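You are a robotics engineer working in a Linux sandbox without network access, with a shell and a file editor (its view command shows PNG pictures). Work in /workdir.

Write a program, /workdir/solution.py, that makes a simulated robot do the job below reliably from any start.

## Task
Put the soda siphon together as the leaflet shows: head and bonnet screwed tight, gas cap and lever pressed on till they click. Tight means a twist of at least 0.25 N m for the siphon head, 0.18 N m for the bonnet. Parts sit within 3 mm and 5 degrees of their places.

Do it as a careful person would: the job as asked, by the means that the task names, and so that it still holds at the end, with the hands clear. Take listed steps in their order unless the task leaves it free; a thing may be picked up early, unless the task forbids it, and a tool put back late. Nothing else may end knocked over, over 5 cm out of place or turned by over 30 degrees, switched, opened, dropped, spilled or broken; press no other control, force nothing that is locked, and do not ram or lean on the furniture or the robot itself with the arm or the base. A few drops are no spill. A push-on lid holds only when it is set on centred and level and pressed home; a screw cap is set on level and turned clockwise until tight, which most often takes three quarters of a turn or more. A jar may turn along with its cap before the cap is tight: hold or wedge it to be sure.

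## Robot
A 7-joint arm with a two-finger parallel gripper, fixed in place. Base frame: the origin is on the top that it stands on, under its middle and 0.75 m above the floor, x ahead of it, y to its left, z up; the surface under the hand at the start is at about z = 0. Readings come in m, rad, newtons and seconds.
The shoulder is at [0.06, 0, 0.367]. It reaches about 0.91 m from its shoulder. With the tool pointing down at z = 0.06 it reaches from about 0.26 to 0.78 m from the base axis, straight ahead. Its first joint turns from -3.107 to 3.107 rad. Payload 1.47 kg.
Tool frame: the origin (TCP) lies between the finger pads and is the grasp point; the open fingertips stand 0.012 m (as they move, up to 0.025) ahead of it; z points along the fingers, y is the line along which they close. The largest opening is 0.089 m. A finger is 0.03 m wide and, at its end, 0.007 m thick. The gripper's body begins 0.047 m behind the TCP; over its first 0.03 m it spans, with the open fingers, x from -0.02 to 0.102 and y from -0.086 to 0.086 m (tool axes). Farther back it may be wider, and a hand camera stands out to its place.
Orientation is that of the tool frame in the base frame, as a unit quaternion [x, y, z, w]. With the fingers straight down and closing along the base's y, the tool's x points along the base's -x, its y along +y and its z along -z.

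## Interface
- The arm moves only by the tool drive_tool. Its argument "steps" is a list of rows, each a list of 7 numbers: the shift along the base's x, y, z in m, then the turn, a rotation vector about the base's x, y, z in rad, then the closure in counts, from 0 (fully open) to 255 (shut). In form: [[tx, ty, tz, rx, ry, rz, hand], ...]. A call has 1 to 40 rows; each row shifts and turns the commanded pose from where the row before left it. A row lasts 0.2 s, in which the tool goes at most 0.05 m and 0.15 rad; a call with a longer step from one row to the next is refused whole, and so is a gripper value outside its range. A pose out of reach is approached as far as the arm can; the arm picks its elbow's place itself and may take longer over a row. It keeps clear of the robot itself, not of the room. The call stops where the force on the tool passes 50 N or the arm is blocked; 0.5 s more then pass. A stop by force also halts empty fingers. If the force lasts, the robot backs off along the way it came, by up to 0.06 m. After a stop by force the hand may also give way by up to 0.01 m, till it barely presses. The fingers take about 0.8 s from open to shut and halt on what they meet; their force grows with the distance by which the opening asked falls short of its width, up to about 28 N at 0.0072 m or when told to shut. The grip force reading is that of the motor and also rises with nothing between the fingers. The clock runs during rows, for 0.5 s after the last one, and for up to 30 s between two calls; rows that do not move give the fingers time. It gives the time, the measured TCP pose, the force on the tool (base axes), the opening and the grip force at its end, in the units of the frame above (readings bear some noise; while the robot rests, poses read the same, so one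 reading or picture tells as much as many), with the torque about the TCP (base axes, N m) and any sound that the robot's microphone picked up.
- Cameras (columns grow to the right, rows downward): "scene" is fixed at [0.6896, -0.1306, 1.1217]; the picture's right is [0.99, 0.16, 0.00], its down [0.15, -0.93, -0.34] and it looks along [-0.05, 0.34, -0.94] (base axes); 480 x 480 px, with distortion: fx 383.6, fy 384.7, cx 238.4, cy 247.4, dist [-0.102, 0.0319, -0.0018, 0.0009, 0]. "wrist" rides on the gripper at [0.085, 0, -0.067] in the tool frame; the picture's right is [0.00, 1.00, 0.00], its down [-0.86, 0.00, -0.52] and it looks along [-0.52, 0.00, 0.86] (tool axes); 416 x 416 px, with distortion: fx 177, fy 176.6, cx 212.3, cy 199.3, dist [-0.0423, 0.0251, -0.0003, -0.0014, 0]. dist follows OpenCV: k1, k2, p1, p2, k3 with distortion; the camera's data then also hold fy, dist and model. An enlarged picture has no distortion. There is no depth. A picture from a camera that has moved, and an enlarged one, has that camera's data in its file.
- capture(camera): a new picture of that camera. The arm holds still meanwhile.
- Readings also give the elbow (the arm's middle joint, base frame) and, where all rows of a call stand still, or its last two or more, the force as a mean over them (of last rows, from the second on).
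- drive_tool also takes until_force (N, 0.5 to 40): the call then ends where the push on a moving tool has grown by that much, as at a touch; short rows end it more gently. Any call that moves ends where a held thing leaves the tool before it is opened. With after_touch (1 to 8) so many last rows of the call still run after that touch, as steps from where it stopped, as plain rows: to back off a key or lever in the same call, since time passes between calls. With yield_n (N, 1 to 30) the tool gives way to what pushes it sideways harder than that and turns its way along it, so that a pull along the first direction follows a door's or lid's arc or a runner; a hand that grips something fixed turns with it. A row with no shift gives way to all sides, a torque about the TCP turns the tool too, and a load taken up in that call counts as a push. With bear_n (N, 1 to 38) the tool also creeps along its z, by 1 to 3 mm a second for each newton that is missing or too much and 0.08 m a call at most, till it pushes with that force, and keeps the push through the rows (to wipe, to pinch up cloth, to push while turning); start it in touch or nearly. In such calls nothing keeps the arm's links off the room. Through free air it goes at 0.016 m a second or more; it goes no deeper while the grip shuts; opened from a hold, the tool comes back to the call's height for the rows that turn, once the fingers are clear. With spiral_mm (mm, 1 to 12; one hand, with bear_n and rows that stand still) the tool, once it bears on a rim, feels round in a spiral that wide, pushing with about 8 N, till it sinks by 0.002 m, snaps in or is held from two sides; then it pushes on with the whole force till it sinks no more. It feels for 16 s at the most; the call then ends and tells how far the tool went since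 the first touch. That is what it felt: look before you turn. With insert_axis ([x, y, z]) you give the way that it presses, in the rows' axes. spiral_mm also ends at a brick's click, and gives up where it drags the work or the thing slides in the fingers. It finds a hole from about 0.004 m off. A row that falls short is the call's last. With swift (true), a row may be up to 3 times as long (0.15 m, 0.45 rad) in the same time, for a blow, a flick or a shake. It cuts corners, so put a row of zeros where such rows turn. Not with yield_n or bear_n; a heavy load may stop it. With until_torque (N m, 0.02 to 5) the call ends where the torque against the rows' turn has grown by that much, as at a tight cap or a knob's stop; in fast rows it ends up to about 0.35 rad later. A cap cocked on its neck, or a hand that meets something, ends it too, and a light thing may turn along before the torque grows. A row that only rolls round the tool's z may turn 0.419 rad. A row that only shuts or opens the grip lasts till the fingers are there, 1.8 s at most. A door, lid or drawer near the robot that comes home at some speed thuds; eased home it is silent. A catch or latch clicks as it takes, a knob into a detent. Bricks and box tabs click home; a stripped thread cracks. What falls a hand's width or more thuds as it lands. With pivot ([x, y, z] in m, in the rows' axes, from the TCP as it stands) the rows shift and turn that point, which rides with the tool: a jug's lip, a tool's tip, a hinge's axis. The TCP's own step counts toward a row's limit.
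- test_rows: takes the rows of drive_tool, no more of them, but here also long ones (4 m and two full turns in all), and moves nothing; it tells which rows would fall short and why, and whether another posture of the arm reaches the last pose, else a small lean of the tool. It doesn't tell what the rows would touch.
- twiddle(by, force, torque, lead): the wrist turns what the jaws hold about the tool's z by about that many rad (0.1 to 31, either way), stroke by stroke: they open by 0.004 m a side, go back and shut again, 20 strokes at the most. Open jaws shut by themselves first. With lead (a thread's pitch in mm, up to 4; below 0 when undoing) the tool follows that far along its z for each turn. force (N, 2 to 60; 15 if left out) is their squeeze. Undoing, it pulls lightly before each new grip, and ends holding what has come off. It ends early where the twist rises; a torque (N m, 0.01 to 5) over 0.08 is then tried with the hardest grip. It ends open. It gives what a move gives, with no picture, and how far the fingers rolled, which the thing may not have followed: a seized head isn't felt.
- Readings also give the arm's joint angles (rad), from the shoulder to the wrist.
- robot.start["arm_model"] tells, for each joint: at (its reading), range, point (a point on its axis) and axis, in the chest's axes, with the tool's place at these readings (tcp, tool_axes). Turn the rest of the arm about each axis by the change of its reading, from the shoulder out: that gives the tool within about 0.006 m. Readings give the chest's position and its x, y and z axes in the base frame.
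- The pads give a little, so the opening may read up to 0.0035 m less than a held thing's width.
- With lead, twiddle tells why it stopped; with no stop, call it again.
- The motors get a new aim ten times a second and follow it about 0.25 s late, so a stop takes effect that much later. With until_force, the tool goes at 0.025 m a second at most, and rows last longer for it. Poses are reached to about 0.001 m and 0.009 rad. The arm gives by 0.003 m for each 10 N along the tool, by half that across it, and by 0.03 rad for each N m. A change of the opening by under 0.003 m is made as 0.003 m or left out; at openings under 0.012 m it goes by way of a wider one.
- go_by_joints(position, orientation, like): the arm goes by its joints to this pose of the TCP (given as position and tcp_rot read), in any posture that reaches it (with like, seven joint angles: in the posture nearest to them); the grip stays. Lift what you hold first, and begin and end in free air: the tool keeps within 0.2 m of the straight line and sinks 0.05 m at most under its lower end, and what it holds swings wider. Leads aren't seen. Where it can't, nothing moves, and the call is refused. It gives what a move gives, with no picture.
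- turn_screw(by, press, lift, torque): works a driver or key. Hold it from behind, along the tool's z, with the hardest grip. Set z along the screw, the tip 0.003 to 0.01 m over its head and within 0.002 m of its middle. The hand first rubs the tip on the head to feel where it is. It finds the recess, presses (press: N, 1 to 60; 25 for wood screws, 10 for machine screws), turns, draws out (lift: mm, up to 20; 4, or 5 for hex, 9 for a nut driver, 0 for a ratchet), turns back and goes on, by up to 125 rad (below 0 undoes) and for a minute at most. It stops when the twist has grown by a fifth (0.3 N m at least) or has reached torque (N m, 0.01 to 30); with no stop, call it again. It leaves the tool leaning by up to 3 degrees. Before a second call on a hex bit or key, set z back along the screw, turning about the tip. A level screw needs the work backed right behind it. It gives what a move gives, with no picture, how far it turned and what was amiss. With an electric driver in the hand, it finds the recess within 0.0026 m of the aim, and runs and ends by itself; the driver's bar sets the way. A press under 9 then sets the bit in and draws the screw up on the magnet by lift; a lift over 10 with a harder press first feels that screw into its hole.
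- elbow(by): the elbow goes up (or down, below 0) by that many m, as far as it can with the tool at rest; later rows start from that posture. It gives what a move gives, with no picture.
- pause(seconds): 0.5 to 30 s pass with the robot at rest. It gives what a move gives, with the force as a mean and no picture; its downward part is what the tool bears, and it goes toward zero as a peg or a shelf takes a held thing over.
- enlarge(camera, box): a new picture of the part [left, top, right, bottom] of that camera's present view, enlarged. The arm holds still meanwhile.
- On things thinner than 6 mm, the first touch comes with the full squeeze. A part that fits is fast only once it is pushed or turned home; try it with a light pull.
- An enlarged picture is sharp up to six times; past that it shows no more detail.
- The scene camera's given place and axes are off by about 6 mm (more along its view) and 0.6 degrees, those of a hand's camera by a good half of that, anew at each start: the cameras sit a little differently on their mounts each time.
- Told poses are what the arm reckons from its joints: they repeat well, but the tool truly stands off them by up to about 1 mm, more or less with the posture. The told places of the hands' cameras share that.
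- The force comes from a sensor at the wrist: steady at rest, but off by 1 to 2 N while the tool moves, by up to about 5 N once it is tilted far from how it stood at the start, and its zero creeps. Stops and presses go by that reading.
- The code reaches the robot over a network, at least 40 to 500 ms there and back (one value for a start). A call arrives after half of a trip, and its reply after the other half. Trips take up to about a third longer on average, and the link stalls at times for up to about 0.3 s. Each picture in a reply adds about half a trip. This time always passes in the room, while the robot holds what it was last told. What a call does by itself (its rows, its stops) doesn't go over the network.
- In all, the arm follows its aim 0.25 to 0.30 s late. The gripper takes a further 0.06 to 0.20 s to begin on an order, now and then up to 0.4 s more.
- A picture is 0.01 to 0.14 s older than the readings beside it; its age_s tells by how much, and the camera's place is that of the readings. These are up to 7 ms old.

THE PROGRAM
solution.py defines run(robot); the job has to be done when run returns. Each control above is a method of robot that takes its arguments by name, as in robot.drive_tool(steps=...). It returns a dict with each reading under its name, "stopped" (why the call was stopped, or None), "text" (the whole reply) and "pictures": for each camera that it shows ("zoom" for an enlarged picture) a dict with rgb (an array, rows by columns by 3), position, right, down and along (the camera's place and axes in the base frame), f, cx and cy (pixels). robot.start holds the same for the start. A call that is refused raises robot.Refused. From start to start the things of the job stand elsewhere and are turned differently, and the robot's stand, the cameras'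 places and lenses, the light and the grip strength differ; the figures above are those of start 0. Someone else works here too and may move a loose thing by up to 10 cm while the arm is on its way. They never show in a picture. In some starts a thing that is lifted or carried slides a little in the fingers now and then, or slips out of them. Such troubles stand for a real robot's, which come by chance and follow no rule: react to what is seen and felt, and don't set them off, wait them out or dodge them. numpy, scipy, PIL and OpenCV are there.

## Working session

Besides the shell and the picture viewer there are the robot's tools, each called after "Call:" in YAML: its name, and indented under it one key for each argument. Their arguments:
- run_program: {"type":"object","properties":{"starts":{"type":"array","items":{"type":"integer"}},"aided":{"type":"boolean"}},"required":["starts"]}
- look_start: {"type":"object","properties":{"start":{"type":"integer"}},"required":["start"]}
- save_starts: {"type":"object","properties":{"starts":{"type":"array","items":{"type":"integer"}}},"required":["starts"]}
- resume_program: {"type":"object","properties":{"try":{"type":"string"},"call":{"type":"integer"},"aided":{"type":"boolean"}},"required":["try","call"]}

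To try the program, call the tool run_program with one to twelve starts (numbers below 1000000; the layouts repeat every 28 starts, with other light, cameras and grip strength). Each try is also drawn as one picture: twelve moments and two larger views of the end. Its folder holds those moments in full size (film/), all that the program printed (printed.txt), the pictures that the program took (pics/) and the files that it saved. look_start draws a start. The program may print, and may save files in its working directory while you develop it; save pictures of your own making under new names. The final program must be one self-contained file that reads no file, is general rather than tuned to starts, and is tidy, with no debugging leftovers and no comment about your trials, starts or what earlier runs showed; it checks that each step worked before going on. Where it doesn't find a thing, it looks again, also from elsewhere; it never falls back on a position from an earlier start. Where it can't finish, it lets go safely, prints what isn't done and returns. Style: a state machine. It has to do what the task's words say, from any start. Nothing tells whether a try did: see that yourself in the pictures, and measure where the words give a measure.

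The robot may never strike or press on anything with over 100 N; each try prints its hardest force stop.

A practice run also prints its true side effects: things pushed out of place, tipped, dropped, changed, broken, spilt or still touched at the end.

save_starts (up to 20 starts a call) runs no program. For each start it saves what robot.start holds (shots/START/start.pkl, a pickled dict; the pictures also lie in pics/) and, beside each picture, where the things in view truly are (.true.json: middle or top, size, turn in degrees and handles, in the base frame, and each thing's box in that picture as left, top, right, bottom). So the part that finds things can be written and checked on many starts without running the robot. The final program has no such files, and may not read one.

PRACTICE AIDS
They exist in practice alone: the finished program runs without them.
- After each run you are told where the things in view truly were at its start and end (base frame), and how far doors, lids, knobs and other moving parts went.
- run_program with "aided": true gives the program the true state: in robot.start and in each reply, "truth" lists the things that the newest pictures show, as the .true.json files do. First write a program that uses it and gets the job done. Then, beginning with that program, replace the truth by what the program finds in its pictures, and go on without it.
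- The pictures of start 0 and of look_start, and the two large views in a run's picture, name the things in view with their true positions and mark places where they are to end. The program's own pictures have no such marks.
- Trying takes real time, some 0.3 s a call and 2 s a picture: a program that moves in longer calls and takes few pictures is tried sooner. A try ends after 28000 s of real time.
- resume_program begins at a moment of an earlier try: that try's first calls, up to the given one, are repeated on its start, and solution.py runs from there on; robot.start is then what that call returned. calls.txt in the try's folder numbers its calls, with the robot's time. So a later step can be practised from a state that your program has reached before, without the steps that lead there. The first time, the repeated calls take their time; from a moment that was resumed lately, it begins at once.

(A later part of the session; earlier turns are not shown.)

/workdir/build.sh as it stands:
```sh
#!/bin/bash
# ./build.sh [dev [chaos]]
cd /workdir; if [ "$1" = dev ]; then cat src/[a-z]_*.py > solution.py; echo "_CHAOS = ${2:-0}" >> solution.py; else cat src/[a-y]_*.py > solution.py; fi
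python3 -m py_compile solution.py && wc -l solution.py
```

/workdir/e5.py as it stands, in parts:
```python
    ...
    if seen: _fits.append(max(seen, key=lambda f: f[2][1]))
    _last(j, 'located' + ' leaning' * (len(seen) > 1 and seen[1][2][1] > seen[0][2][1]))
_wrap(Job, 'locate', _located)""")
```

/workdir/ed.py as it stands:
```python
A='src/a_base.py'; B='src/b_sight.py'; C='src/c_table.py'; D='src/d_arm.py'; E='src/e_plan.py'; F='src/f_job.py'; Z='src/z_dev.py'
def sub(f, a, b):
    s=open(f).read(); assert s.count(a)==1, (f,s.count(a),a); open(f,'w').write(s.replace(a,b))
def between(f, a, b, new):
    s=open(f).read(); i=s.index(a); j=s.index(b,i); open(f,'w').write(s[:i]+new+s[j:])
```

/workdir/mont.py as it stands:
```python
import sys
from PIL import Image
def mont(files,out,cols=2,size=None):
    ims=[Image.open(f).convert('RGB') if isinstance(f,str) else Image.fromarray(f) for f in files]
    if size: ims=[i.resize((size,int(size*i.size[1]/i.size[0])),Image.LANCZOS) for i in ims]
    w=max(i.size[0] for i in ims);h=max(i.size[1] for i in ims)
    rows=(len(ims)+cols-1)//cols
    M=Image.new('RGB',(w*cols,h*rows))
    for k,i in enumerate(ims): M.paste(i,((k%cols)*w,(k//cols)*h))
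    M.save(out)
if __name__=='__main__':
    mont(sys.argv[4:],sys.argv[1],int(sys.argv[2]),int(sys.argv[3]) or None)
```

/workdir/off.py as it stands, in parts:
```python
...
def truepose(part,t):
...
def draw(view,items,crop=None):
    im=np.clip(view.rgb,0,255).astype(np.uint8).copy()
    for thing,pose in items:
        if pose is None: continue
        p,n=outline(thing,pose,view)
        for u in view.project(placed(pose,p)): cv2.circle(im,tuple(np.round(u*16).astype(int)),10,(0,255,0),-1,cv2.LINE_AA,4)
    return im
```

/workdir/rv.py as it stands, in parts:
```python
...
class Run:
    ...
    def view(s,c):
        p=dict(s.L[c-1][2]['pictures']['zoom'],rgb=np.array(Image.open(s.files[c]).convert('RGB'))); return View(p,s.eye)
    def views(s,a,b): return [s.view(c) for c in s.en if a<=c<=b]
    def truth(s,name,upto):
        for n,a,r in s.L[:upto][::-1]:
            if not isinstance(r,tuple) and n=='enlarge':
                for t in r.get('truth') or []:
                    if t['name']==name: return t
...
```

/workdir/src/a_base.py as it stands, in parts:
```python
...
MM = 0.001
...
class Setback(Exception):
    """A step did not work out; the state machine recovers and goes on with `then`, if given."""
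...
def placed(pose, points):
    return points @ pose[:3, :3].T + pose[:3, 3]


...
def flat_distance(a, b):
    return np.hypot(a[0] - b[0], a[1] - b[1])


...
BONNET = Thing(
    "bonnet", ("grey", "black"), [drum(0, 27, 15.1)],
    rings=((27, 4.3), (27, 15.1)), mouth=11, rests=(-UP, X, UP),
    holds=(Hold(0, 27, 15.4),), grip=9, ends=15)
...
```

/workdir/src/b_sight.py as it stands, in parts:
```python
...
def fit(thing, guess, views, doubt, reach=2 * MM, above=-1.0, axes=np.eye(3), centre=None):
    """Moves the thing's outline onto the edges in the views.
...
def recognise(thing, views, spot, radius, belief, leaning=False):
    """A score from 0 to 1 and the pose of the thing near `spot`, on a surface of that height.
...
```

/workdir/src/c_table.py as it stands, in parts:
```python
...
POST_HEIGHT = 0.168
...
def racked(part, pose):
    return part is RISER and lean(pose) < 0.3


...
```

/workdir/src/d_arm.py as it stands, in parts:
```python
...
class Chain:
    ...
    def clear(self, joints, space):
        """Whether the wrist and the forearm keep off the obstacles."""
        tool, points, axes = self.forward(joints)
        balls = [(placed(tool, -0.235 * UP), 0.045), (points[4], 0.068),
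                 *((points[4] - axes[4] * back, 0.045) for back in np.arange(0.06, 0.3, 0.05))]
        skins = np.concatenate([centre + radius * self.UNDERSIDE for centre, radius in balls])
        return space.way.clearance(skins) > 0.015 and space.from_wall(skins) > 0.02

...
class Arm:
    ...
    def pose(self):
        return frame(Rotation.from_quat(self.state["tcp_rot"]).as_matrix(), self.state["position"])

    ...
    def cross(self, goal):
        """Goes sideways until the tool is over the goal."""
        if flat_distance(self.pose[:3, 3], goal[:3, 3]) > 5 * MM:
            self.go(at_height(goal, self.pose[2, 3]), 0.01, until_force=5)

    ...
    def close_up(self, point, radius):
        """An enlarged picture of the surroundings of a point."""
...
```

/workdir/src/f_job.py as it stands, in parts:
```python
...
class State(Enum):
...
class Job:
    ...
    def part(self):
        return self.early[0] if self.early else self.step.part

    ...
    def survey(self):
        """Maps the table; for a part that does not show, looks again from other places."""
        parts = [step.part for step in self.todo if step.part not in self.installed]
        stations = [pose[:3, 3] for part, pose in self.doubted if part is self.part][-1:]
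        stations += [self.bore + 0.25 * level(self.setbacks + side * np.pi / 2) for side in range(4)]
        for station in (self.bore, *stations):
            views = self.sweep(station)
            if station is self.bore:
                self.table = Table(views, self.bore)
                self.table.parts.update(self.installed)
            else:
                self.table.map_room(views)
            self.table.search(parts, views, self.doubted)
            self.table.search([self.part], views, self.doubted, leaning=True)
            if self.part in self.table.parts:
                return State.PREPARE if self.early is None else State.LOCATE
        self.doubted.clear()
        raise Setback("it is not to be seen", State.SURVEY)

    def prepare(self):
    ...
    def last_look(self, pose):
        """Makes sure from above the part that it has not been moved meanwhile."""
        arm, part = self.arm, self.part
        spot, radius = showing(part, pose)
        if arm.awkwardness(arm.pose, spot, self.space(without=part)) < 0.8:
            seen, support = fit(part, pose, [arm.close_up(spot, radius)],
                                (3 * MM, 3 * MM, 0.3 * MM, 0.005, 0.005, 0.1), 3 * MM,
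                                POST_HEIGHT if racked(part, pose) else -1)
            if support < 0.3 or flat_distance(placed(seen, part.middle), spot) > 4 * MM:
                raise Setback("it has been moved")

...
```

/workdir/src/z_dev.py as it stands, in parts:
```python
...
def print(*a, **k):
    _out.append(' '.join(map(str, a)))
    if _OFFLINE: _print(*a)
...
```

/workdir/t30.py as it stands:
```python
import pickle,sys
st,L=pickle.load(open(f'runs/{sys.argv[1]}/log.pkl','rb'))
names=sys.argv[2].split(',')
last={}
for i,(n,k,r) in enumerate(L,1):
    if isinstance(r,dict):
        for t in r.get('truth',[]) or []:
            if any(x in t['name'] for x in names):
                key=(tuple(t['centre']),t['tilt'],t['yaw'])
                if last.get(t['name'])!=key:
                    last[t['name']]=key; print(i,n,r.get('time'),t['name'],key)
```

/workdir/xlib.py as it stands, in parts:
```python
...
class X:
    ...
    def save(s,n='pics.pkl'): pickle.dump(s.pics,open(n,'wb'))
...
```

```bash
cd /workdir && python3 t30.py 028_start1 pin | awk 'NR<14 || NR%12==0' | head -40; grep -n -A12 "place valve pin" runs/028_start1/dev.txt | head -40 | cut -c1-200; echo ======; python3 t30.py 028_start12 bonnet | tail -40; grep -A8 "place bonnet" runs/028_start12/dev.txt | head -30 | cut -c1-200; grep -E "located|pre-grasp|^bonnet" runs/028_start12/dev.txt | tail -32 | cut -c1-200
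```

```text
1 go_by_joints 1.4 valve pin ((0.342, -0.18, 0.021), 0, -112.0)
500 drive_tool 880.9 valve pin ((0.342, -0.18, 0.021), 0, -113.0)
501 drive_tool 882.2 valve pin ((0.342, -0.18, 0.048), 0, -113.0)
502 drive_tool 884.3 valve pin ((0.342, -0.18, 0.017), 0, -107.0)
503 drive_tool 886.0 valve pin ((0.341, -0.179, -0.003), 5, -108.0)
504 drive_tool 887.4 valve pin ((0.341, -0.178, -0.003), 5, -108.0)
506 drive_tool 890.1 valve pin ((0.34, -0.177, -0.003), 5, -109.0)
508 go_by_joints 893.0 valve pin ((0.34, -0.176, -0.003), 5, -109.0)
509 go_by_joints 894.5 valve pin ((0.34, -0.176, -0.003), 5, -110.0)
512 enlarge None valve pin ((0.34, -0.175, -0.003), 5, -110.0)
513 go_by_joints 898.2 valve pin ((0.339, -0.174, -0.003), 5, -111.0)
517 go_by_joints 901.9 valve pin ((0.338, -0.173, -0.003), 5, -111.0)
520 enlarge None valve pin ((0.338, -0.173, -0.003), 5, -112.0)
543 enlarge None valve pin ((0.338, -0.169, -0.003), 5, -121.0)
561 enlarge None valve pin ((0.348, -0.198, -0.003), 5, -131.0)
581 enlarge None valve pin ((0.354, -0.247, -0.003), 5, -147.0)
600 go_by_joints 1030.5 valve pin ((0.347, -0.294, -0.003), 5, -161.0)
621 go_by_joints 1055.7 valve pin ((0.334, -0.328, -0.003), 5, -172.0)
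644 go_by_joints 1092.7 valve pin ((0.303, -0.371, -0.003), 5, 172.0)
662 enlarge None valve pin ((0.28, -0.392, -0.003), 5, 162.0)
681 go_by_joints 1141.5 valve pin ((0.248, -0.413, -0.003), 5, 151.0)
701 enlarge None valve pin ((0.206, -0.427, -0.003), 5, 137.0)
717 enlarge None valve pin ((0.178, -0.43, -0.003), 5, 128.0)
736 go_by_joints 1215.3 valve pin ((0.145, -0.429, -0.003), 5, 118.0)
757 enlarge None valve pin ((0.104, -0.42, -0.003), 5, 105.0)
776 enlarge None valve pin ((0.073, -0.406, -0.003), 5, 94.0)
798 go_by_joints 1298.4 valve pin ((0.04, -0.382, -0.003), 5, 81.0)
813 enlarge None valve pin ((0.025, -0.366, -0.003), 5, 75.0)
831 enlarge None valve pin ((0.005, -0.337, -0.003), 5, 64.0)
852 go_by_joints 1377.8 valve pin ((-0.011, -0.299, -0.003), 5, 49.0)
870 enlarge None valve pin ((-0.016, -0.268, -0.003), 5, 39.0)
888 enlarge None valve pin ((-0.016, -0.237, -0.003), 5, 29.0)
909 go_by_joints 1456.7 valve pin ((-0.005, -0.193, -0.003), 5, 13.0)
927 enlarge None valve pin ((0.01, -0.164, -0.003), 5, 2.0)
942 drive_tool 1500.9 valve pin ((0.027, -0.141, -0.003), 5, -7.0)
960 go_by_joints 1531.3 valve pin ((0.06, -0.112, -0.003), 5, -21.0)
980 enlarge None valve pin ((0.087, -0.097, -0.003), 5, -31.0)
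997 go_by_joints 1574.9 valve pin ((0.115, -0.086, -0.003), 5, -39.0)
1019 go_by_joints 1615.8 valve pin ((0.171, -0.079, -0.003), 5, -58.0)
1042 enlarge None valve pin ((0.206, -0.084, -0.003), 5, -72.0)
180:[500 t=881] place valve pin
181-    CHAOS drop at [ 341.5 -179.5   49.5]
182-valve pin, PLACE: a move was cut short (the held thing left the tool)
183-[503 t=886] recover valve pin
184-[506 t=890] survey valve pin
185-    valve pin [ 381.4 -487.1] e328 | bonnet [ 419.8 -170.3] e0 | gas cap [446.9 -63.9] e1 | soda lever [  90.4 -306.3] e1
186-[540 t=935] locate valve pin
187-    located sup 0.00  err [-343.  183.   24.] lean 0.0/5
188-valve pin, LOCATE: it is not where it was seen
189-[549 t=951] recover valve pin
190-[549 t=951] survey valve pin
191-    valve pin [ 639.  -243.5] e306 | bonnet [ 419.6 -170.1] e0 | gas cap [446.8 -63.9] e1 | soda lever [  90.5 -306.5] e1
192-[615 t=1042] locate valve pin
======
1 drive_tool 1.0 bonnet ((0.303, -0.277, 0.014), 0, -83.0)
555 drive_tool 999.9 bonnet ((0.303, -0.278, 0.014), 0, -83.0)
556 drive_tool 1003.1 bonnet ((0.304, -0.278, 0.249), 0, -83.0)
557 drive_tool 1005.3 bonnet ((0.193, 0.033, 0.016), 90, -131.0)
558 drive_tool 1007.2 bonnet ((0.192, 0.031, 0.016), 90, -131.0)
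[555 t=1000] place bonnet
    CHAOS drop at [ 302.3 -276.9   34.2]
      heard thud at call 557
bonnet, PLACE: a move was cut short (the held thing left the tool)
[558 t=1007] recover bonnet
[561 t=1011] survey bonnet
    bonnet [191.7  27.5] e3 | gas cap [ 151.  -303.7] e2 | soda lever [ 375.2 -138.9] e2
[578 t=1027] locate bonnet
    located sup 0.66  err [ 1.8 -1.  -0.5] lean 91.8/90
    pre-grasp sup 0.48 moved [-0.6  0.2 -0.1] err [-1.4  1.1  0. ] lean 89.1/90
    pre-grasp sup 0.45 moved [ 0.1 -0.  -0. ] err [-2.8 -0.6 -0. ] lean 90.6/90
    located sup 0.60  err [-0.7  0.8  0. ] lean 90.0/90
    pre-grasp sup 0.84 moved [ 0.7  0.3 -0.1] err [-0.1  1.1 -0.1] lean 90.0/90
    located sup 0.62  err [-1.  0.  0.] lean 90.3/90
    pre-grasp sup 0.78 moved [ 0.7  0.5 -0.1] err [-0.3  0.5 -0.1] lean 90.2/90
    located sup 0.81  err [-0.8 -0.4 -0.4] lean 0.4/0
    pre-grasp sup 0.88 moved [ 0.2 -0.   0. ] err [-0.6 -0.4 -0.4] lean 0.4/0
bonnet, PLACE: a move was cut short (the held thing left the tool)
    located sup 0.66  err [ 1.8 -1.  -0.5] lean 91.8/90
    pre-grasp sup 0.86 moved [-3.9  2.9  0. ] err [-2.1  1.9 -0.5] lean 91.7/90
bonnet, PICK: it has been moved
    located sup 0.77  err [ 1.3 -1.1 -0.3] lean 87.6/90
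    pre-grasp sup 0.75 moved [-3.4  3.2 -0.3] err [-2.   2.2 -0.6] lean 87.7/90
bonnet, PICK: it has been moved
    located sup 0.92  err [ 1.5 -1.2 -0.4] lean 87.7/90
    pre-grasp sup 0.79 moved [-3.6  3.  -0.3] err [-2.1  1.8 -0.6] lean 87.8/90
bonnet, PICK: it has been moved
    located sup 0.73  err [ 1.6 -0.9 -0.6] lean 91.4/90
    pre-grasp sup 0.85 moved [-3.4  2.8 -0. ] err [-1.8  2.  -0.6] lean 91.3/90
bonnet, PICK: it has been moved
    located sup 0.96  err [ 1.2 -1.1 -0.4] lean 87.8/90
    pre-grasp sup 0.79 moved [-3.2  2.9 -0.3] err [-1.9  1.8 -0.7] lean 87.9/90
bonnet, PICK: it has been moved
    located sup 0.73  err [ 1.7 -0.8 -0.7] lean 90.9/90
    pre-grasp sup 0.64 moved [-4.   1.6 -0.1] err [-2.3  0.8 -0.8] lean 90.9/90
bonnet, PICK: it has been moved
    located sup 0.88  err [ 1.3 -1.1 -0.5] lean 88.2/90
    pre-grasp sup 0.80 moved [-3.6  3.1 -0.2] err [-2.3  1.9 -0.7] lean 88.3/90
bonnet, PICK: it has been moved
bonnet, LOCATE: it is not where it was seen
bonnet, LOCATE: it is not where it was seen
```

```bash
cd /workdir && cat rv.py off.py | head -80; grep -n -A14 "^\[578" runs/028_start12/dev.txt | cut -c1-160; tail -30 runs/028_start12/dev.txt | cut -c1-160
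```

```text
from off import *
import json,re,os
from PIL import Image
class Run:
    def __init__(s,name):
        s.name=name; s.start,s.L=pickle.load(open(f'runs/{name}/log.pkl','rb'))
        fs=sorted(glob.glob(f'runs/{name}/pics/*zoom.png'),key=lambda f:int(f.split('/')[-1].split('_')[0]))
        s.en=[i+1 for i,l in enumerate(s.L) if l[0]=='enlarge']; s.files=dict(zip(s.en,fs))
        s.eye=Eye(); s.eye.learn_tint([s.view(c) for c in s.en[:2]])
        s.txt=open(f'runs/{name}/dev.txt').read()
        m=re.findall(r'mount \[(.*?)\]',s.txt); s.eye.mount_error=np.array(m[-1].split(),float)/1000
        s.states=[(int(a),b,c) for a,b,c in re.findall(r'^\[(\d+) t=\d+\] (\w+) (.*)$',s.txt,re.M)]
    def view(s,c):
        p=dict(s.L[c-1][2]['pictures']['zoom'],rgb=np.array(Image.open(s.files[c]).convert('RGB'))); return View(p,s.eye)
    def views(s,a,b): return [s.view(c) for c in s.en if a<=c<=b]
    def truth(s,name,upto):
        for n,a,r in s.L[:upto][::-1]:
            if not isinstance(r,tuple) and n=='enlarge':
                for t in r.get('truth') or []:
                    if t['name']==name: return t
    def spans(s,state):
        for (a,st,p),(b,_,_) in zip(s.states,s.states[1:]+[(len(s.L),0,0)]):
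            if st==state: yield a+1,b,next(t for t in PARTS if t.name==p)
import pickle,glob,numpy as np,cv2,time,sys
for f in sorted(glob.glob('src/[a-y]_*.py')): exec(compile(open(f).read(),f,'exec'))
from mont import mont
np.set_printoptions(precision=1,suppress=True,linewidth=170)
def data(s):
    f=glob.glob(f'runs/018_start{s}/pics.pkl') or glob.glob(f'runs/017_start{s}/pics.pkl')
    return pickle.load(open(f[0],'rb'))
def truepose(part,t):
    c=np.array(t['centre']); yaw=np.radians(t['yaw']+90)
    if part is HEAD and t['tilt']>45:
        ax=level(np.radians(t['yaw']-90)); Xd=-np.cross(UP,ax)*np.cos(.19)+UP*np.sin(.19)
        R=np.array([Xd,np.cross(ax,Xd),ax]).T; return frame(R,c-R@[-.01,0,.027]+[0,0,0])
    R=turn(UP*yaw)
    if t['tilt']>45: R=R@turn(Y*np.radians(-t['tilt']))
    off={'siphon head':[-.01,0,.027],'soda lever':[.018,0,.0205]}.get(part.name,[0,0,part.middle[2]])
    return frame(R[:3,:3],c-R[:3,:3]@off)
def draw(view,items,crop=None):
    im=np.clip(view.rgb,0,255).astype(np.uint8).copy()
    for thing,pose in items:
        if pose is None: continue
        p,n=outline(thing,pose,view)
        for u in view.project(placed(pose,p)): cv2.circle(im,tuple(np.round(u*16).astype(int)),10,(0,255,0),-1,cv2.LINE_AA,4)
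    return im
194:[578 t=1027] locate bonnet
195-    located sup 0.66  err [ 1.8 -1.  -0.5] lean 91.8/90
196-[585 t=1050] plan bonnet
197-    tilt 32>60 width 30.8 final False goal [499.2  59.    0. ]
198-[585 t=1050] pick bonnet
199-    pre-grasp sup 0.86 moved [-3.9  2.9  0. ] err [-2.1  1.9 -0.5] lean 91.7/90
200-bonnet, PICK: it has been moved
201-[588 t=1056] recover bonnet
202-[588 t=1056] locate bonnet
203-    located sup 0.77  err [ 1.3 -1.1 -0.3] lean 87.6/90
204-[595 t=1068] plan bonnet
205-    tilt 32>30 width 30.8 final False goal [ 360.7 -267.    15.1]
206-[595 t=1068] pick bonnet
207-    pre-grasp sup 0.75 moved [-3.4  3.2 -0.3] err [-2.   2.2 -0.6] lean 87.7/90
208-bonnet, PICK: it has been moved
bonnet, PICK: it has been moved
[628 t=1142] recover bonnet
[628 t=1142] locate bonnet
    located sup 0.73  err [ 1.7 -0.8 -0.7] lean 90.9/90
[635 t=1154] plan bonnet
    tilt 62>30 width 30.8 final False goal [ 347.2 -267.     0. ]
[635 t=1154] pick bonnet
    pre-grasp sup 0.64 moved [-4.   1.6 -0.1] err [-2.3  0.8 -0.8] lean 90.9/90
bonnet, PICK: it has been moved
[638 t=1158] recover bonnet
[638 t=1158] locate bonnet
    located sup 0.88  err [ 1.3 -1.1 -0.5] lean 88.2/90
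[645 t=1170] plan bonnet
    tilt 32>30 width 30.8 final False goal [492.5  70.6  15.1]
[645 t=1170] pick bonnet
    pre-grasp sup 0.80 moved [-3.6  3.1 -0.2] err [-2.3  1.9 -0.7] lean 88.3/90
bonnet, PICK: it has been moved
[648 t=1180] recover bonnet
[648 t=1180] locate bonnet
dev locate TypeError("can't multiply sequence by non-int of type 'numpy.bool'")
bonnet, LOCATE: it is not where it was seen
[655 t=1192] recover bonnet
[655 t=1192] survey bonnet
    bonnet [192.4  28.8] e2 | gas cap [ 150.7 -303.9] e2 | soda lever [ 375.2 -138.9] e2
[672 t=1210] locate bonnet
dev locate TypeError("can't multiply sequence by non-int of type 'numpy.bool'")
bonnet, LOCATE: it is not where it was seen
[679 t=1231] recover bonnet
Not done: bonnet, gas cap, soda lever
calls 679 t=1231 cpu 181
```

```bash
cd /workdir && cat mont.py; cat > t31.py <<'E'
from rv import *
r=Run('028_start12')
vs=r.views(579,588); t=r.truth('bonnet',588); print(t)
tp=truepose(BONNET,t)
spot=np.array([*t['centre'][:2],0])
s,p=recognise(BONNET,vs[:3],spot,0.014,lambda p:1); print(s,placed(p,BONNET.middle)*1000,p[:3,2])
p2,s2=fit(BONNET,p,vs[3:],(3 * MM, 3 * MM, 0.3 * MM, 0.005, 0.005, 0.1), 3 * MM); print(s2,placed(p2,BONNET.middle)*1000)
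ims=[draw(v,[(BONNET,p)]) for v in vs]+[draw(v,[(BONNET,p2)]) for v in vs]
ims=[cv2.resize(i,(400,400)) for i in ims]
Image.fromarray(np.vstack([np.hstack(ims[:4]),np.hstack(ims[4:])])).save('m.png')
E
python3 t31.py
```

```text
import sys
from PIL import Image
def mont(files,out,cols=2,size=None):
    ims=[Image.open(f).convert('RGB') if isinstance(f,str) else Image.fromarray(f) for f in files]
    if size: ims=[i.resize((size,int(size*i.size[1]/i.size[0])),Image.LANCZOS) for i in ims]
    w=max(i.size[0] for i in ims);h=max(i.size[1] for i in ims)
    rows=(len(ims)+cols-1)//cols
    M=Image.new('RGB',(w*cols,h*rows))
    for k,i in enumerate(ims): M.paste(i,((k%cols)*w,(k//cols)*h))
    M.save(out)
if __name__=='__main__':
    mont(sys.argv[4:],sys.argv[1],int(sys.argv[2]),int(sys.argv[3]) or None)
{'name': 'bonnet', 'centre': [0.192, 0.031, 0.016], 'size': [0.031, 0.031, 0.027], 'yaw': -131.0, 'tilt': 90, 'foot_top_z': [-0.005, 0.036]}
0.687363905894695 [193.8  30.1  15.5] [ 0.8 -0.7 -0. ]
0.85882354 [189.9  32.9  15.5]
```

View /workdir/m.png

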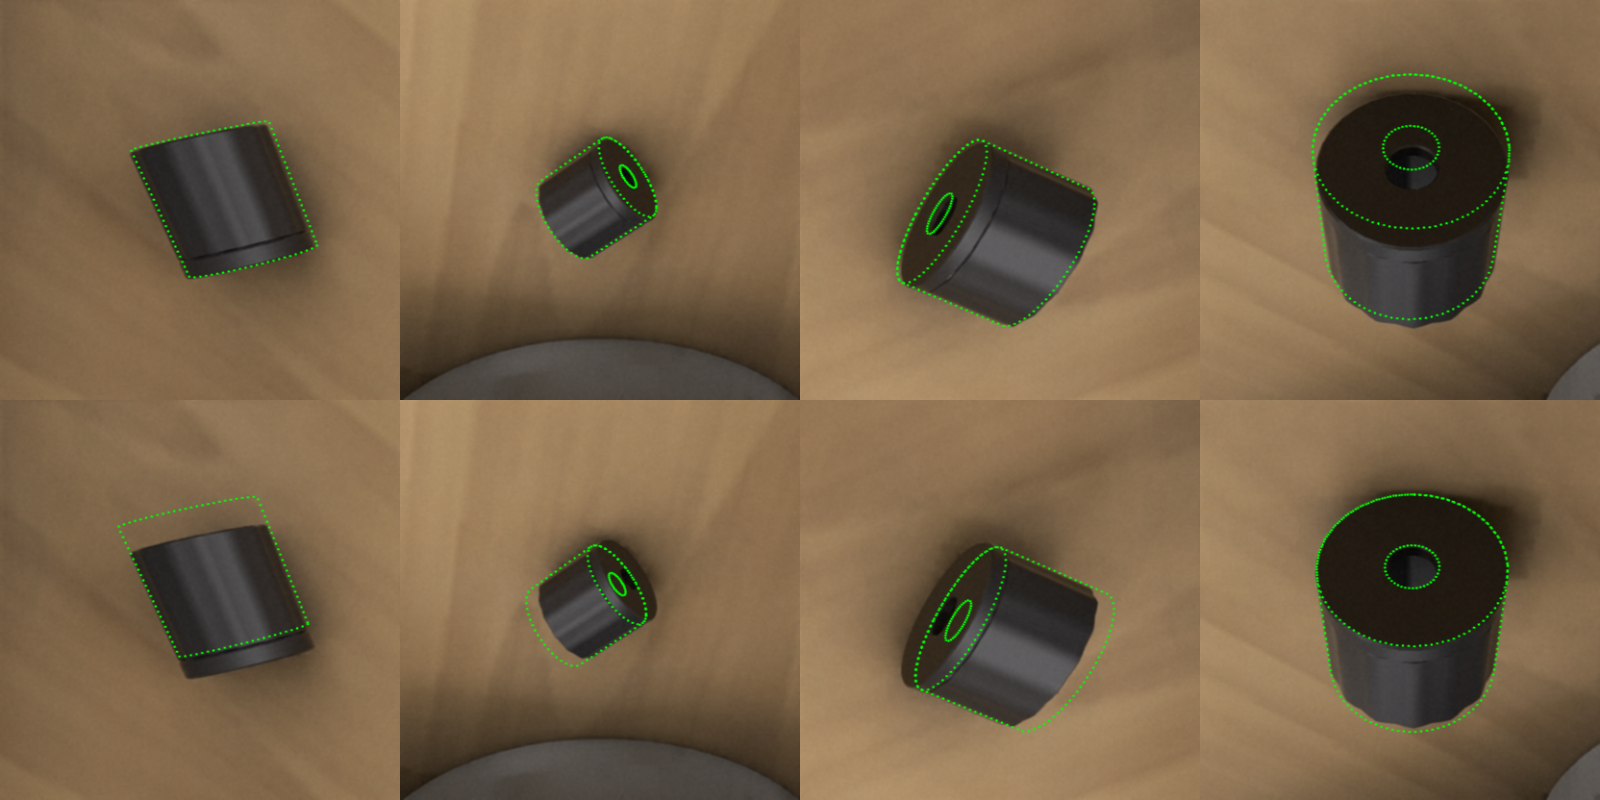

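```bash
cd /workdir && python3 t30.py 028_start3 lever,pin | tail -12; grep -A14 "place valve pin" runs/028_start3/dev.txt | head -40 | cut -c1-160; for s in 6 10; do python3 t30.py 028_start$s bonnet | tail -7; done; python3 t30.py 028_start13 head | tail -6
```

```text
1 go_by_joints 1.8 valve pin ((0.335, 0.212, 0.021), 0, -62.0)
1 go_by_joints 1.8 soda lever ((0.735, 0.252, 0.02), 0, 65.0)
246 drive_tool 411.3 soda lever ((0.87, 0.152, 0.015), 117, 29.0)
499 drive_tool 929.4 valve pin ((0.335, 0.212, 0.048), 0, -62.0)
500 drive_tool 930.9 valve pin ((0.335, 0.212, 0.128), 0, -62.0)
501 go_by_joints 932.4 valve pin ((0.408, 0.265, 0.226), 0, -68.0)
502 drive_tool 934.6 valve pin ((0.408, 0.266, 0.047), 0, -77.0)
[498 t=928] place valve pin
    CHAOS drop at [335.1 212.2 157.2]
valve pin, PLACE: a move was cut short (the held thing left the tool)
[503 t=936] recover valve pin
[506 t=941] survey valve pin
    valve pin [408.6 266. ] e1 | bonnet [589.4 177.4] e1 | gas cap [569.9 232. ] e1 | soda lever [869.2 153.6] e1
[522 t=956] locate valve pin
    located sup 0.81  err [-0.1  0.1  0. ] lean 0.1/0
[531 t=983] plan valve pin
valve pin, PLAN: there is no way to take it
[531 t=983] recover valve pin
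[531 t=983] survey valve pin
    valve pin [408.6 265.7] e1 | bonnet [589.3 177.2] e1 | gas cap [569.9 231.6] e1 | soda lever [869.  153.4] e1
[547 t=1001] locate valve pin
    located sup 0.81  err [ 0.  -0.1  0. ] lean 0.2/0
467 go_by_joints 824.6 bonnet ((2.676, -1.619, -0.734), 90, 158.0)
468 go_by_joints 826.0 bonnet ((3.086, -1.781, -0.734), 90, -22.0)
469 go_by_joints 827.4 bonnet ((3.444, -1.922, -0.734), 90, -22.0)
470 enlarge None bonnet ((3.475, -1.934, -0.734), 90, 158.0)
471 enlarge None bonnet ((3.521, -1.953, -0.734), 90, -22.0)
472 enlarge None bonnet ((3.569, -1.972, -0.734), 90, 158.0)
473 go_by_joints 830.8 bonnet ((3.857, -2.098, -0.734), 90, -176.0)
603 go_by_joints 1043.8 bonnet ((0.219, 0.511, 0.061), 94, 83.0)
604 go_by_joints 1045.5 bonnet ((0.018, 0.489, 0.016), 90, 178.0)
605 drive_tool 1046.6 bonnet ((-0.175, 0.496, 0.016), 90, 178.0)
606 drive_tool 1047.5 bonnet ((-0.326, 0.498, -0.567), 89, -3.0)
607 drive_tool 1049.0 bonnet ((-0.572, 0.445, -0.734), 90, 33.0)
608 go_by_joints 1051.6 bonnet ((-0.756, 0.328, -0.734), 90, 33.0)
609 go_by_joints 1053.2 bonnet ((-0.778, 0.314, -0.734), 90, -147.0)
202 drive_tool 334.2 siphon head ((0.832, 0.234, 0.02), 90, -14.0)
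203 drive_tool 335.3 siphon head ((0.831, 0.235, 0.046), 90, -13.0)
204 drive_tool 338.2 siphon head ((0.831, 0.234, 0.368), 90, -14.0)
205 go_by_joints 340.6 siphon head ((0.636, 0.397, 0.347), 60, 89.0)
206 drive_tool 343.6 siphon head ((0.765, 0.194, -0.725), 121, 71.0)
207 drive_tool 345.3 siphon head ((0.772, 0.22, -0.73), 90, -38.0)
```

```bash
cd /workdir && awk '/^\[2[0-5][0-9] /,/^\[26/' runs/028_start3/dev.txt | head -50 | cut -c1-200; python3 t30.py 028_start3 head,lever | sed -n 1,22p; grep "^    bore" runs/028_start3/dev.txt
```

```text
[207 t=342] tamp neck seal
    touch True  tool [450.1 295.6 207. ] F [ 0.  -0.1  0.3]
[215 t=354] let_go neck seal
[217 t=357] check neck seal
    check neck seal sup 0.73 moved [0.5 0.3 0.5] yaw 0.2 err [0.  0.4 0.5] lean 0.0/180
[223 t=366] locate siphon head
    located sup 0.90  err [-0.2  1.   0.2] lean 89.3/90 yaw -0.3
[232 t=380] plan siphon head
    tilt 16>77 width 21.6 final False goal [459.5  17.3  12. ]
[232 t=380] pick siphon head
    pre-grasp sup 0.81 moved [ 0.8  0.4 -0.1] err [0.6 1.4 0.1] lean 89.3/90 yaw -0.3
    grip 20.8 27.1 F [-0.1  0.   0.2]
[243 t=406] set_down siphon head
    CHAOS drop at [666.4 384.6  69.5]
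      heard thud at call 246
siphon head, SET_DOWN: a move was cut short (the held thing left the tool)
[247 t=413] recover siphon head
[250 t=418] survey siphon head
    siphon head [712.9 197.5] e2 | valve spring [456.6 197.9] e1 | valve pin [335.9 212.6] e1 | bonnet [589.2 177.3] e1 | gas cap [570.  231.5] e1 | soda lever [868.8 153.5] e1
[267 t=434] locate siphon head
1 go_by_joints 1.8 siphon head ((0.643, 0.377, 0.02), 90, 133.0)
1 go_by_joints 1.8 soda lever ((0.735, 0.252, 0.02), 0, 65.0)
244 drive_tool 407.5 siphon head ((0.642, 0.377, 0.046), 90, 133.0)
245 drive_tool 409.1 siphon head ((0.643, 0.377, 0.127), 90, 133.0)
246 drive_tool 411.3 siphon head ((0.713, 0.196, 0.018), 116, 173.0)
246 drive_tool 411.3 soda lever ((0.87, 0.152, 0.015), 117, 29.0)
281 drive_tool 480.0 siphon head ((0.713, 0.197, 0.018), 116, 173.0)
282 drive_tool 481.2 siphon head ((0.713, 0.196, 0.045), 116, 173.0)
283 go_by_joints 484.4 siphon head ((0.586, 0.334, 0.155), 122, -91.0)
284 go_by_joints 486.6 siphon head ((0.44, 0.366, 0.248), 126, -17.0)
285 go_by_joints 488.7 siphon head ((0.345, 0.338, 0.332), 112, 46.0)
286 go_by_joints 490.9 siphon head ((0.292, 0.31, 0.404), 98, 123.0)
287 drive_tool 493.5 siphon head ((0.293, 0.312, 0.044), 97, 119.0)
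288 enlarge None siphon head ((0.293, 0.312, 0.044), 97, 120.0)
289 drive_tool 495.8 siphon head ((0.292, 0.311, 0.024), 97, 119.0)
290 drive_tool 497.4 siphon head ((0.292, 0.31, 0.021), 97, 120.0)
291 drive_tool 498.8 siphon head ((0.288, 0.31, 0.02), 90, 76.0)
306 drive_tool 532.0 siphon head ((0.289, 0.31, 0.02), 90, 77.0)
307 drive_tool 533.2 siphon head ((0.288, 0.31, 0.046), 90, 77.0)
308 drive_tool 535.2 siphon head ((0.288, 0.31, 0.207), 90, 77.0)
309 go_by_joints 536.9 siphon head ((0.328, 0.286, 0.192), 99, 103.0)
310 go_by_joints 538.7 siphon head ((0.393, 0.244, 0.185), 88, 133.0)
    bore [450.3 295.3 170. ] [0.45, 0.295, 0.088] mount [-0.8  2.3  0.3  1.  -0.  -1.1]
```

```bash
cd /workdir && cat > e1.py <<'E'
from ed import *
sub(F,'''            seen, support = fit(part, pose, [arm.close_up(spot, radius)],
                                (3 * MM, 3 * MM, 0.3 * MM, 0.005, 0.005, 0.1), 3 * MM,
                                POST_HEIGHT if racked(part, pose) else -1)
            if support < 0.3 or flat_distance(placed(seen, part.middle), spot) > 4 * MM:
''','''            view = arm.close_up(spot, radius)
            seen, support = fit(part, pose, [view], (3 * MM, 3 * MM, 0.3 * MM, 0.005, 0.005, 0.1),
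                                3 * MM, POST_HEIGHT if racked(part, pose) else -1)
            aside = np.cross(placed(seen - pose, part.middle), view.pose[:3, 2])
            if support < 0.3 or np.linalg.norm(aside) > 4.5 * MM:
''')
sub(F,'''        self.doubted.clear()
        raise Setback("it is not to be seen", State.SURVEY)''','''        self.doubted.clear()
        self.setbacks += 2
        raise Setback("it is not to be seen", State.SURVEY)''')
sub(Z,"' leaning' * (len(seen) > 1 and seen[1][2][1] > seen[0][2][1])","' leaning' * bool(len(seen) > 1 and seen[1][2][1] > seen[0][2][1])")
E
python3 e1.py; cat dr.py; for d in runs/02[0-6]_*; do [ -f $d/dev.txt ] && grep -H -E "^valve pin.*(left the tool|slipped)" $d/dev.txt | cut -c1-120; done; ./build.sh dev
```

```text
import pickle,sys,glob,numpy as np
for f in sorted(sum((glob.glob(f'runs/{a}_start*/log.pkl') for a in sys.argv[1:]),[])):
    st,L=pickle.load(open(f,'rb'))
    for i,(n,a,r) in enumerate(L):
        if not isinstance(r,tuple) and 'left the tool' in str(r.get('stopped')):
            g=max(k for k in range(i) if L[k][0]=='drive_tool' and len(L[k][1]['steps'])==1 and not any(L[k][1]['steps'][0][:6]))
            print(f[5:16],'call',i+1,n,'since grip %.1fs'%(r['time']-L[g][2]['time']),'from',np.round(L[g][2]['position'],3),'at',np.round(r['position'],3),r.get('heard'),'|',r['stopped'][:90])
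runs/026_start14/dev.txt:valve pin, SET_DOWN: a move was cut short (the held thing left the tool; the commanded pose is 
runs/026_start14/dev.txt:valve pin, SET_DOWN: a move was cut short (the held thing left the tool; the commanded pose is 
runs/026_start14/dev.txt:valve pin, SET_DOWN: a move was cut short (the held thing left the tool; the commanded pose is 
1895 solution.py
```

Call:
run_program:
  starts: [28,34,35,36,37,38,39,40,41,46]
  aided: true

```text
start 28: the program ran to its end; ended at 971 s after 535 calls; force stops 0; side effects: none; picture: runs/029_start28/film.png
truly, at the start (base frame, m): riser tube middle [0.315, 0.29, 0.101], turned -7.0 degrees; neck seal middle [0.579, 0.115, 0.004], turned 138.0 degrees; valve spring middle [0.441, 0.172, 0.011], turned -113.0 degrees; valve pin middle [0.429, 0.402, 0.021], turned 144.0 degrees; siphon head middle [0.71, 0.13, 0.02], turned -153.0 degrees; bonnet middle [0.802, 0.273, 0.014], turned -157.0 degrees; gas cap middle [0.585, 0.454, 0.008], turned -168.0 degrees; soda lever middle [0.858, 0.196, 0.02], turned 85.0 degrees; peg board middle [0.368, 0.269, 0.084], turned -7.0 degrees
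truly, at the end (base frame, m): valve pin middle [0.6, 0.295, 0.22], turned 85.0 degrees; siphon head middle [0.591, 0.294, 0.182], turned -87.0 degrees; bonnet middle [0.6, 0.295, 0.212], turned 160.0 degrees; gas cap middle [0.638, 0.297, 0.189], turned -162.0 degrees; soda lever middle [0.618, 0.296, 0.236], turned -86.0 degrees; siphon bottle middle [0.6, 0.295, 0.088], turned 0.0 degrees; peg board middle [0.368, 0.269, 0.084], turned -7.0 degrees
The siphon is put together.
calls 535 t=971 cpu 73

start 34: the program ran to its end; ended at 1321 s after 719 calls; force stops 0; side effects: none; picture: runs/029_start34/film.png
truly, at the start (base frame, m): riser tube middle [0.329, 0.187, 0.101], turned -33.0 degrees; neck seal middle [0.713, 0.263, 0.004], turned 141.0 degrees; valve spring middle [0.53, 0.124, 0.011], turned 106.0 degrees; valve pin middle [0.254, 0.296, 0.021], turned 165.0 degrees; siphon head middle [0.591, 0.111, 0.02], turned 83.0 degrees; bonnet middle [0.828, 0.171, 0.014], turned -89.0 degrees; gas cap middle [0.723, 0.182, 0.008], turned 41.0 degrees; soda lever middle [0.71, 0.04, 0.02], turned -176.0 degrees; peg board middle [0.367, 0.145, 0.084], turned -33.0 degrees; siphon bottle middle [0.6, 0.245, 0.088], turned 0.0 degrees
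truly, at the end (base frame, m): valve pin middle [0.6, 0.245, 0.22], turned 147.0 degrees; siphon head middle [0.609, 0.245, 0.182], turned 88.0 degrees; bonnet middle [0.599, 0.245, 0.212], turned 86.0 degrees; gas cap middle [0.562, 0.246, 0.189], turned -148.0 degrees; soda lever middle [0.582, 0.246, 0.236], turned 87.0 degrees; siphon bottle middle [0.599, 0.245, 0.088], turned 0.0 degrees; peg board middle [0.367, 0.144, 0.084], turned -33.0 degrees; leaflet middle [0.838, 0.492, 0.133], turned -9.0 degrees
siphon head, SET_DOWN: a move was cut short (stopped in row 3: the held thing left the tool; the commanded pos
valve pin, PLACE: a move was cut short (the held thing left the tool; the commanded pose is now the measured o
soda lever, PLACE: it does not go on
The siphon is put together.
calls 719 t=1321 cpu 95

start 35: the program ran to its end; ended at 1216 s after 657 calls; force stops 0; side effects: none; picture: runs/029_start35/film.png
truly, at the start (base frame, m): riser tube middle [0.22, 0.201, 0.101], turned -20.0 degrees; neck seal middle [0.366, 0.411, 0.004], turned -147.0 degrees; valve spring middle [0.584, 0.313, 0.011], turned -2.0 degrees; valve pin middle [0.184, 0.284, 0.021], turned -109.0 degrees; siphon head middle [0.727, 0.245, 0.02], turned 12.0 degrees; bonnet middle [0.639, 0.126, 0.014], turned 1.0 degrees; gas cap middle [0.82, 0.266, 0.008], turned 159.0 degrees; soda lever middle [0.469, 0.027, 0.02], turned 62.0 degrees
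truly, at the end (base frame, m): valve pin middle [0.5, 0.195, 0.22], turned -66.0 degrees; siphon head middle [0.509, 0.193, 0.182], turned 79.0 degrees; bonnet middle [0.5, 0.195, 0.212], turned -48.0 degrees; gas cap middle [0.462, 0.202, 0.189], turned 135.0 degrees; soda lever middle [0.482, 0.198, 0.236], turned 79.0 degrees; siphon bottle middle [0.5, 0.195, 0.088], turned 0.0 degrees; peg board middle [0.266, 0.168, 0.084], turned -20.0 degrees; leaflet middle [0.698, 0.53, 0.133], turned 3.0 degrees
neck seal, PLACE: a move was cut short (the held thing left the tool; the commanded pose is now the measured o
siphon head, SET_DOWN: a move was cut short (the held thing left the tool; the commanded pose is now the measu
The siphon is put together.
calls 657 t=1216 cpu 110

start 36: the program ran to its end; ended at 922 s after 485 calls; force stops 0; side effects: none; picture: runs/029_start36/film.png
truly, at the start (base frame, m): riser tube middle [0.274, 0.112, 0.101], turned 14.0 degrees; neck seal middle [0.524, -0.034, 0.004], turned 100.0 degrees; valve spring middle [0.455, 0.076, 0.011], turned 113.0 degrees; valve pin middle [0.363, 0.297, 0.021], turned 57.0 degrees; siphon head middle [0.742, 0.186, 0.02], turned -137.0 degrees; bonnet middle [0.55, 0.296, 0.014], turned 143.0 degrees; gas cap middle [0.534, 0.047, 0.008], turned -94.0 degrees; soda lever middle [0.66, 0.071, 0.02], turned -142.0 degrees; siphon bottle middle [0.55, 0.195, 0.088], turned 0.0 degrees; peg board middle [0.331, 0.111, 0.084], turned 14.0 degrees
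truly, at the end (base frame, m): valve pin middle [0.55, 0.194, 0.22], turned -127.0 degrees; siphon head middle [0.559, 0.195, 0.182], turned 88.0 degrees; bonnet middle [0.55, 0.195, 0.212], turned -30.0 degrees; gas cap middle [0.512, 0.197, 0.189], turned 86.0 degrees; soda lever middle [0.532, 0.196, 0.236], turned 88.0 degrees; siphon bottle middle [0.55, 0.195, 0.088], turned 1.0 degrees; peg board middle [0.332, 0.112, 0.084], turned 14.0 degrees
The siphon is put together.
calls 485 t=921 cpu 64

start 37: the program ran to its end; ended at 1175 s after 714 calls; force stops 0; side effects: none; picture: runs/029_start37/film.png
truly, at the start (base frame, m): riser tube middle [0.662, 0.257, 0.101], turned -121.0 degrees; neck seal middle [0.815, 0.226, 0.004], turned -40.0 degrees; valve spring middle [0.71, 0.129, 0.011], turned -78.0 degrees; valve pin middle [0.443, -0.048, 0.026], turned 15.0 degrees; siphon head middle [0.284, -0.186, 0.02], turned -169.0 degrees; bonnet middle [0.156, -0.083, 0.014], turned 57.0 degrees; gas cap middle [0.383, 0.137, 0.008], turned -57.0 degrees; soda lever middle [0.25, 0.025, 0.02], turned -92.0 degrees; siphon bottle middle [0.456, 0.039, 0.088], turned -135.0 degrees; leaflet middle [0.418, -0.404, 0.133], turned -135.0 degrees
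truly, at the end (base frame, m): valve pin middle [0.456, 0.039, 0.22], turned 172.0 degrees; siphon head middle [0.465, 0.036, 0.182], turned 70.0 degrees; bonnet middle [0.456, 0.039, 0.212], turned 4.0 degrees; gas cap middle [0.42, 0.052, 0.189], turned 104.0 degrees; soda lever middle [0.439, 0.045, 0.236], turned 70.0 degrees; siphon bottle middle [0.456, 0.039, 0.088], turned -134.0 degrees; peg board middle [0.621, 0.218, 0.084], turned -121.0 degrees
neck seal, CHECK: it is not home; off by [-0.1  0.  -6.1] mm
neck seal, LOCATE: it is not where it was seen
bonnet, PICK: the arm falls short
The siphon is put together.
calls 714 t=1175 cpu 81

start 38: the program ran to its end; ended at 956 s after 511 calls; force stops 0; side effects: none; picture: runs/029_start38/film.png
truly, at the start (base frame, m): riser tube middle [0.157, 0.287, 0.101], turned -11.0 degrees; neck seal middle [0.403, 0.437, 0.004], turned 164.0 degrees; valve spring middle [0.171, 0.402, 0.011], turned -15.0 degrees; valve pin middle [0.436, 0.161, 0.021], turned 80.0 degrees; siphon head middle [0.595, 0.315, 0.02], turned 66.0 degrees; bonnet middle [0.684, 0.358, 0.014], turned 171.0 degrees; gas cap middle [0.553, 0.426, 0.008], turned 30.0 degrees; soda lever middle [0.552, 0.146, 0.02], turned -152.0 degrees; siphon bottle middle [0.45, 0.295, 0.088], turned 0.0 degrees; peg board middle [0.208, 0.262, 0.084], turned -11.0 degrees
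truly, at the end (base frame, m): valve pin middle [0.45, 0.295, 0.22], turned 179.0 degrees; siphon head middle [0.459, 0.297, 0.182], turned 102.0 degrees; bonnet middle [0.45, 0.295, 0.212], turned 36.0 degrees; gas cap middle [0.413, 0.287, 0.189], turned -134.0 degrees; soda lever middle [0.432, 0.291, 0.236], turned 103.0 degrees; siphon bottle middle [0.45, 0.295, 0.088], turned 1.0 degrees; peg board middle [0.208, 0.262, 0.084], turned -11.0 degrees
The siphon is put together.
calls 511 t=956 cpu 64

start 39: the program ran to its end; ended at 805 s after 480 calls; force stops 0; side effects: none; picture: runs/029_start39/film.png
truly, at the start (base frame, m): riser tube middle [0.676, 0.332, 0.101], turned -170.0 degrees; neck seal middle [0.729, 0.429, 0.004], turned 33.0 degrees; valve spring middle [0.498, 0.281, 0.006], turned -137.0 degrees; valve pin middle [0.4, 0.167, 0.021], turned 2.0 degrees; siphon head middle [0.473, -0.002, 0.02], turned -46.0 degrees; bonnet middle [0.313, -0.028, 0.014], turned 164.0 degrees; gas cap middle [0.586, 0.068, 0.008], turned 29.0 degrees; soda lever middle [0.269, 0.108, 0.02], turned -180.0 degrees; siphon bottle middle [0.527, 0.18, 0.088], turned -135.0 degrees; leaflet middle [0.598, -0.202, 0.133], turned -139.0 degrees
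truly, at the end (base frame, m): riser tube middle [0.526, 0.181, 0.104], turned -179.0 degrees; neck seal middle [0.769, 0.471, 0.004], turned 21.0 degrees; valve spring middle [0.498, 0.281, 0.006], turned -137.0 degrees; valve pin middle [0.4, 0.167, 0.021], turned 2.0 degrees; siphon head middle [0.473, -0.002, 0.02], turned -46.0 degrees; bonnet middle [0.313, -0.028, 0.014], turned 164.0 degrees; gas cap middle [0.586, 0.068, 0.008], turned 29.0 degrees; soda lever middle [0.269, 0.108, 0.02], turned -180.0 degrees; siphon bottle middle [0.527, 0.18, 0.088], turned -135.0 degrees; peg board middle [0.619, 0.337, 0.084], turned -170.0 degrees
neck seal, SET_DOWN: a move was cut short (stopped in row 2: the held thing left the tool; the commanded pose 
neck seal, LOCATE: it is not where it was seen
neck seal, PLAN: there is no way to take it
neck seal, PLAN: there is no way to take it
neck seal, PLAN: there is no way to take it
neck seal, PLAN: there is no way to take it
neck seal, LOCATE: it is not where it was seen
neck seal, LOCATE: it is not where it was seen
neck seal, LOCATE: it is not where it was seen
neck seal, LOCATE: it is not where it was seen
Not done: neck seal, siphon head, valve spring, valve pin, bonnet, gas cap, soda lever
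calls 480 t=805 cpu 231

start 40: the program ran to its end; ended at 992 s after 503 calls; force stops 0; side effects: none; picture: runs/029_start40/film.png
truly, at the start (base frame, m): riser tube middle [0.753, -0.193, 0.101], turned -180.0 degrees; neck seal middle [0.355, -0.073, 0.004], turned 43.0 degrees; valve spring middle [0.606, -0.208, 0.011], turned -113.0 degrees; valve pin middle [0.482, 0.012, 0.021], turned -58.0 degrees; siphon head middle [0.396, 0.033, 0.02], turned -6.0 degrees; bonnet middle [0.303, -0.277, 0.014], turned -83.0 degrees; gas cap middle [0.15, -0.302, 0.008], turned -161.0 degrees; soda lever middle [0.349, -0.151, 0.02], turned -177.0 degrees; siphon bottle middle [0.5, -0.145, 0.088], turned 180.0 degrees
truly, at the end (base frame, m): valve pin middle [0.5, -0.146, 0.22], turned 45.0 degrees; siphon head middle [0.507, -0.152, 0.182], turned 46.0 degrees; bonnet middle [0.5, -0.146, 0.212], turned -133.0 degrees; gas cap middle [0.473, -0.119, 0.189], turned -68.0 degrees; soda lever middle [0.487, -0.133, 0.236], turned 46.0 degrees; siphon bottle middle [0.5, -0.146, 0.088], turned -179.0 degrees; peg board middle [0.697, -0.178, 0.084], turned -180.0 degrees; leaflet middle [0.302, -0.454, 0.133], turned -177.0 degrees
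The siphon is put together.
calls 503 t=992 cpu 65

start 41: the program ran to its end; ended at 941 s after 500 calls; force stops 0; side effects: none; picture: runs/029_start41/film.png
truly, at the start (base frame, m): riser tube middle [0.263, 0.192, 0.101], turned 11.0 degrees; neck seal middle [0.396, 0.074, 0.004], turned 53.0 degrees; valve spring middle [0.635, 0.16, 0.011], turned 169.0 degrees; valve pin middle [0.337, 0.3, 0.021], turned 44.0 degrees; siphon head middle [0.832, 0.235, 0.02], turned -14.0 degrees; bonnet middle [0.499, 0.057, 0.014], turned -7.0 degrees; gas cap middle [0.43, 0.299, 0.008], turned -104.0 degrees; soda lever middle [0.647, 0.059, 0.02], turned 133.0 degrees; siphon bottle middle [0.55, 0.195, 0.088], turned 0.0 degrees; peg board middle [0.32, 0.187, 0.084], turned 11.0 degrees
truly, at the end (base frame, m): valve pin middle [0.55, 0.196, 0.22], turned 6.0 degrees; siphon head middle [0.541, 0.196, 0.182], turned -94.0 degrees; bonnet middle [0.55, 0.195, 0.212], turned -61.0 degrees; gas cap middle [0.588, 0.193, 0.189], turned -105.0 degrees; soda lever middle [0.568, 0.194, 0.236], turned -94.0 degrees; siphon bottle middle [0.55, 0.195, 0.088], turned 0.0 degrees; leaflet middle [0.708, 0.413, 0.133], turned 4.0 degrees; peg board middle [0.32, 0.187, 0.084], turned 11.0 degrees
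neck seal, PICK: it has been moved
neck seal, LOCATE: it is not where it was seen
The siphon is put together.
calls 500 t=941 cpu 81

start 46: the program ran to its end; ended at 1435 s after 793 calls; force stops 0; side effects: none; picture: runs/029_start46/film.png
truly, at the start (base frame, m): riser tube middle [0.322, 0.235, 0.101], turned -20.0 degrees; neck seal middle [0.181, -0.038, 0.004], turned 121.0 degrees; valve spring middle [0.427, 0.031, 0.016], turned 119.0 degrees; valve pin middle [0.262, 0.074, 0.021], turned 51.0 degrees; siphon head middle [0.7, -0.383, 0.02], turned -71.0 degrees; bonnet middle [0.514, -0.195, 0.014], turned 35.0 degrees; gas cap middle [0.396, -0.139, 0.008], turned -87.0 degrees; soda lever middle [0.617, -0.027, 0.02], turned 146.0 degrees
truly, at the end (base frame, m): valve pin middle [0.456, -0.039, 0.22], turned 147.0 degrees; siphon head middle [0.448, -0.034, 0.182], turned -119.0 degrees; bonnet middle [0.456, -0.039, 0.212], turned -4.0 degrees; gas cap middle [0.489, -0.057, 0.189], turned -114.0 degrees; soda lever middle [0.472, -0.048, 0.236], turned -119.0 degrees; siphon bottle middle [0.456, -0.039, 0.088], turned -44.0 degrees; peg board middle [0.369, 0.202, 0.084], turned -20.0 degrees; leaflet middle [0.82, 0.042, 0.133], turned -44.0 degrees
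neck seal, PICK: it has been moved
neck seal, LOCATE: it is not where it was seen
valve spring, PLAN: there is no way to take it
valve spring, LOCATE: it is not where it was seen
valve spring, PLAN: there is no way to take it
valve spring, LOCATE: it is not where it was seen
The siphon is put together.
calls 793 t=1434 cpu 174
```

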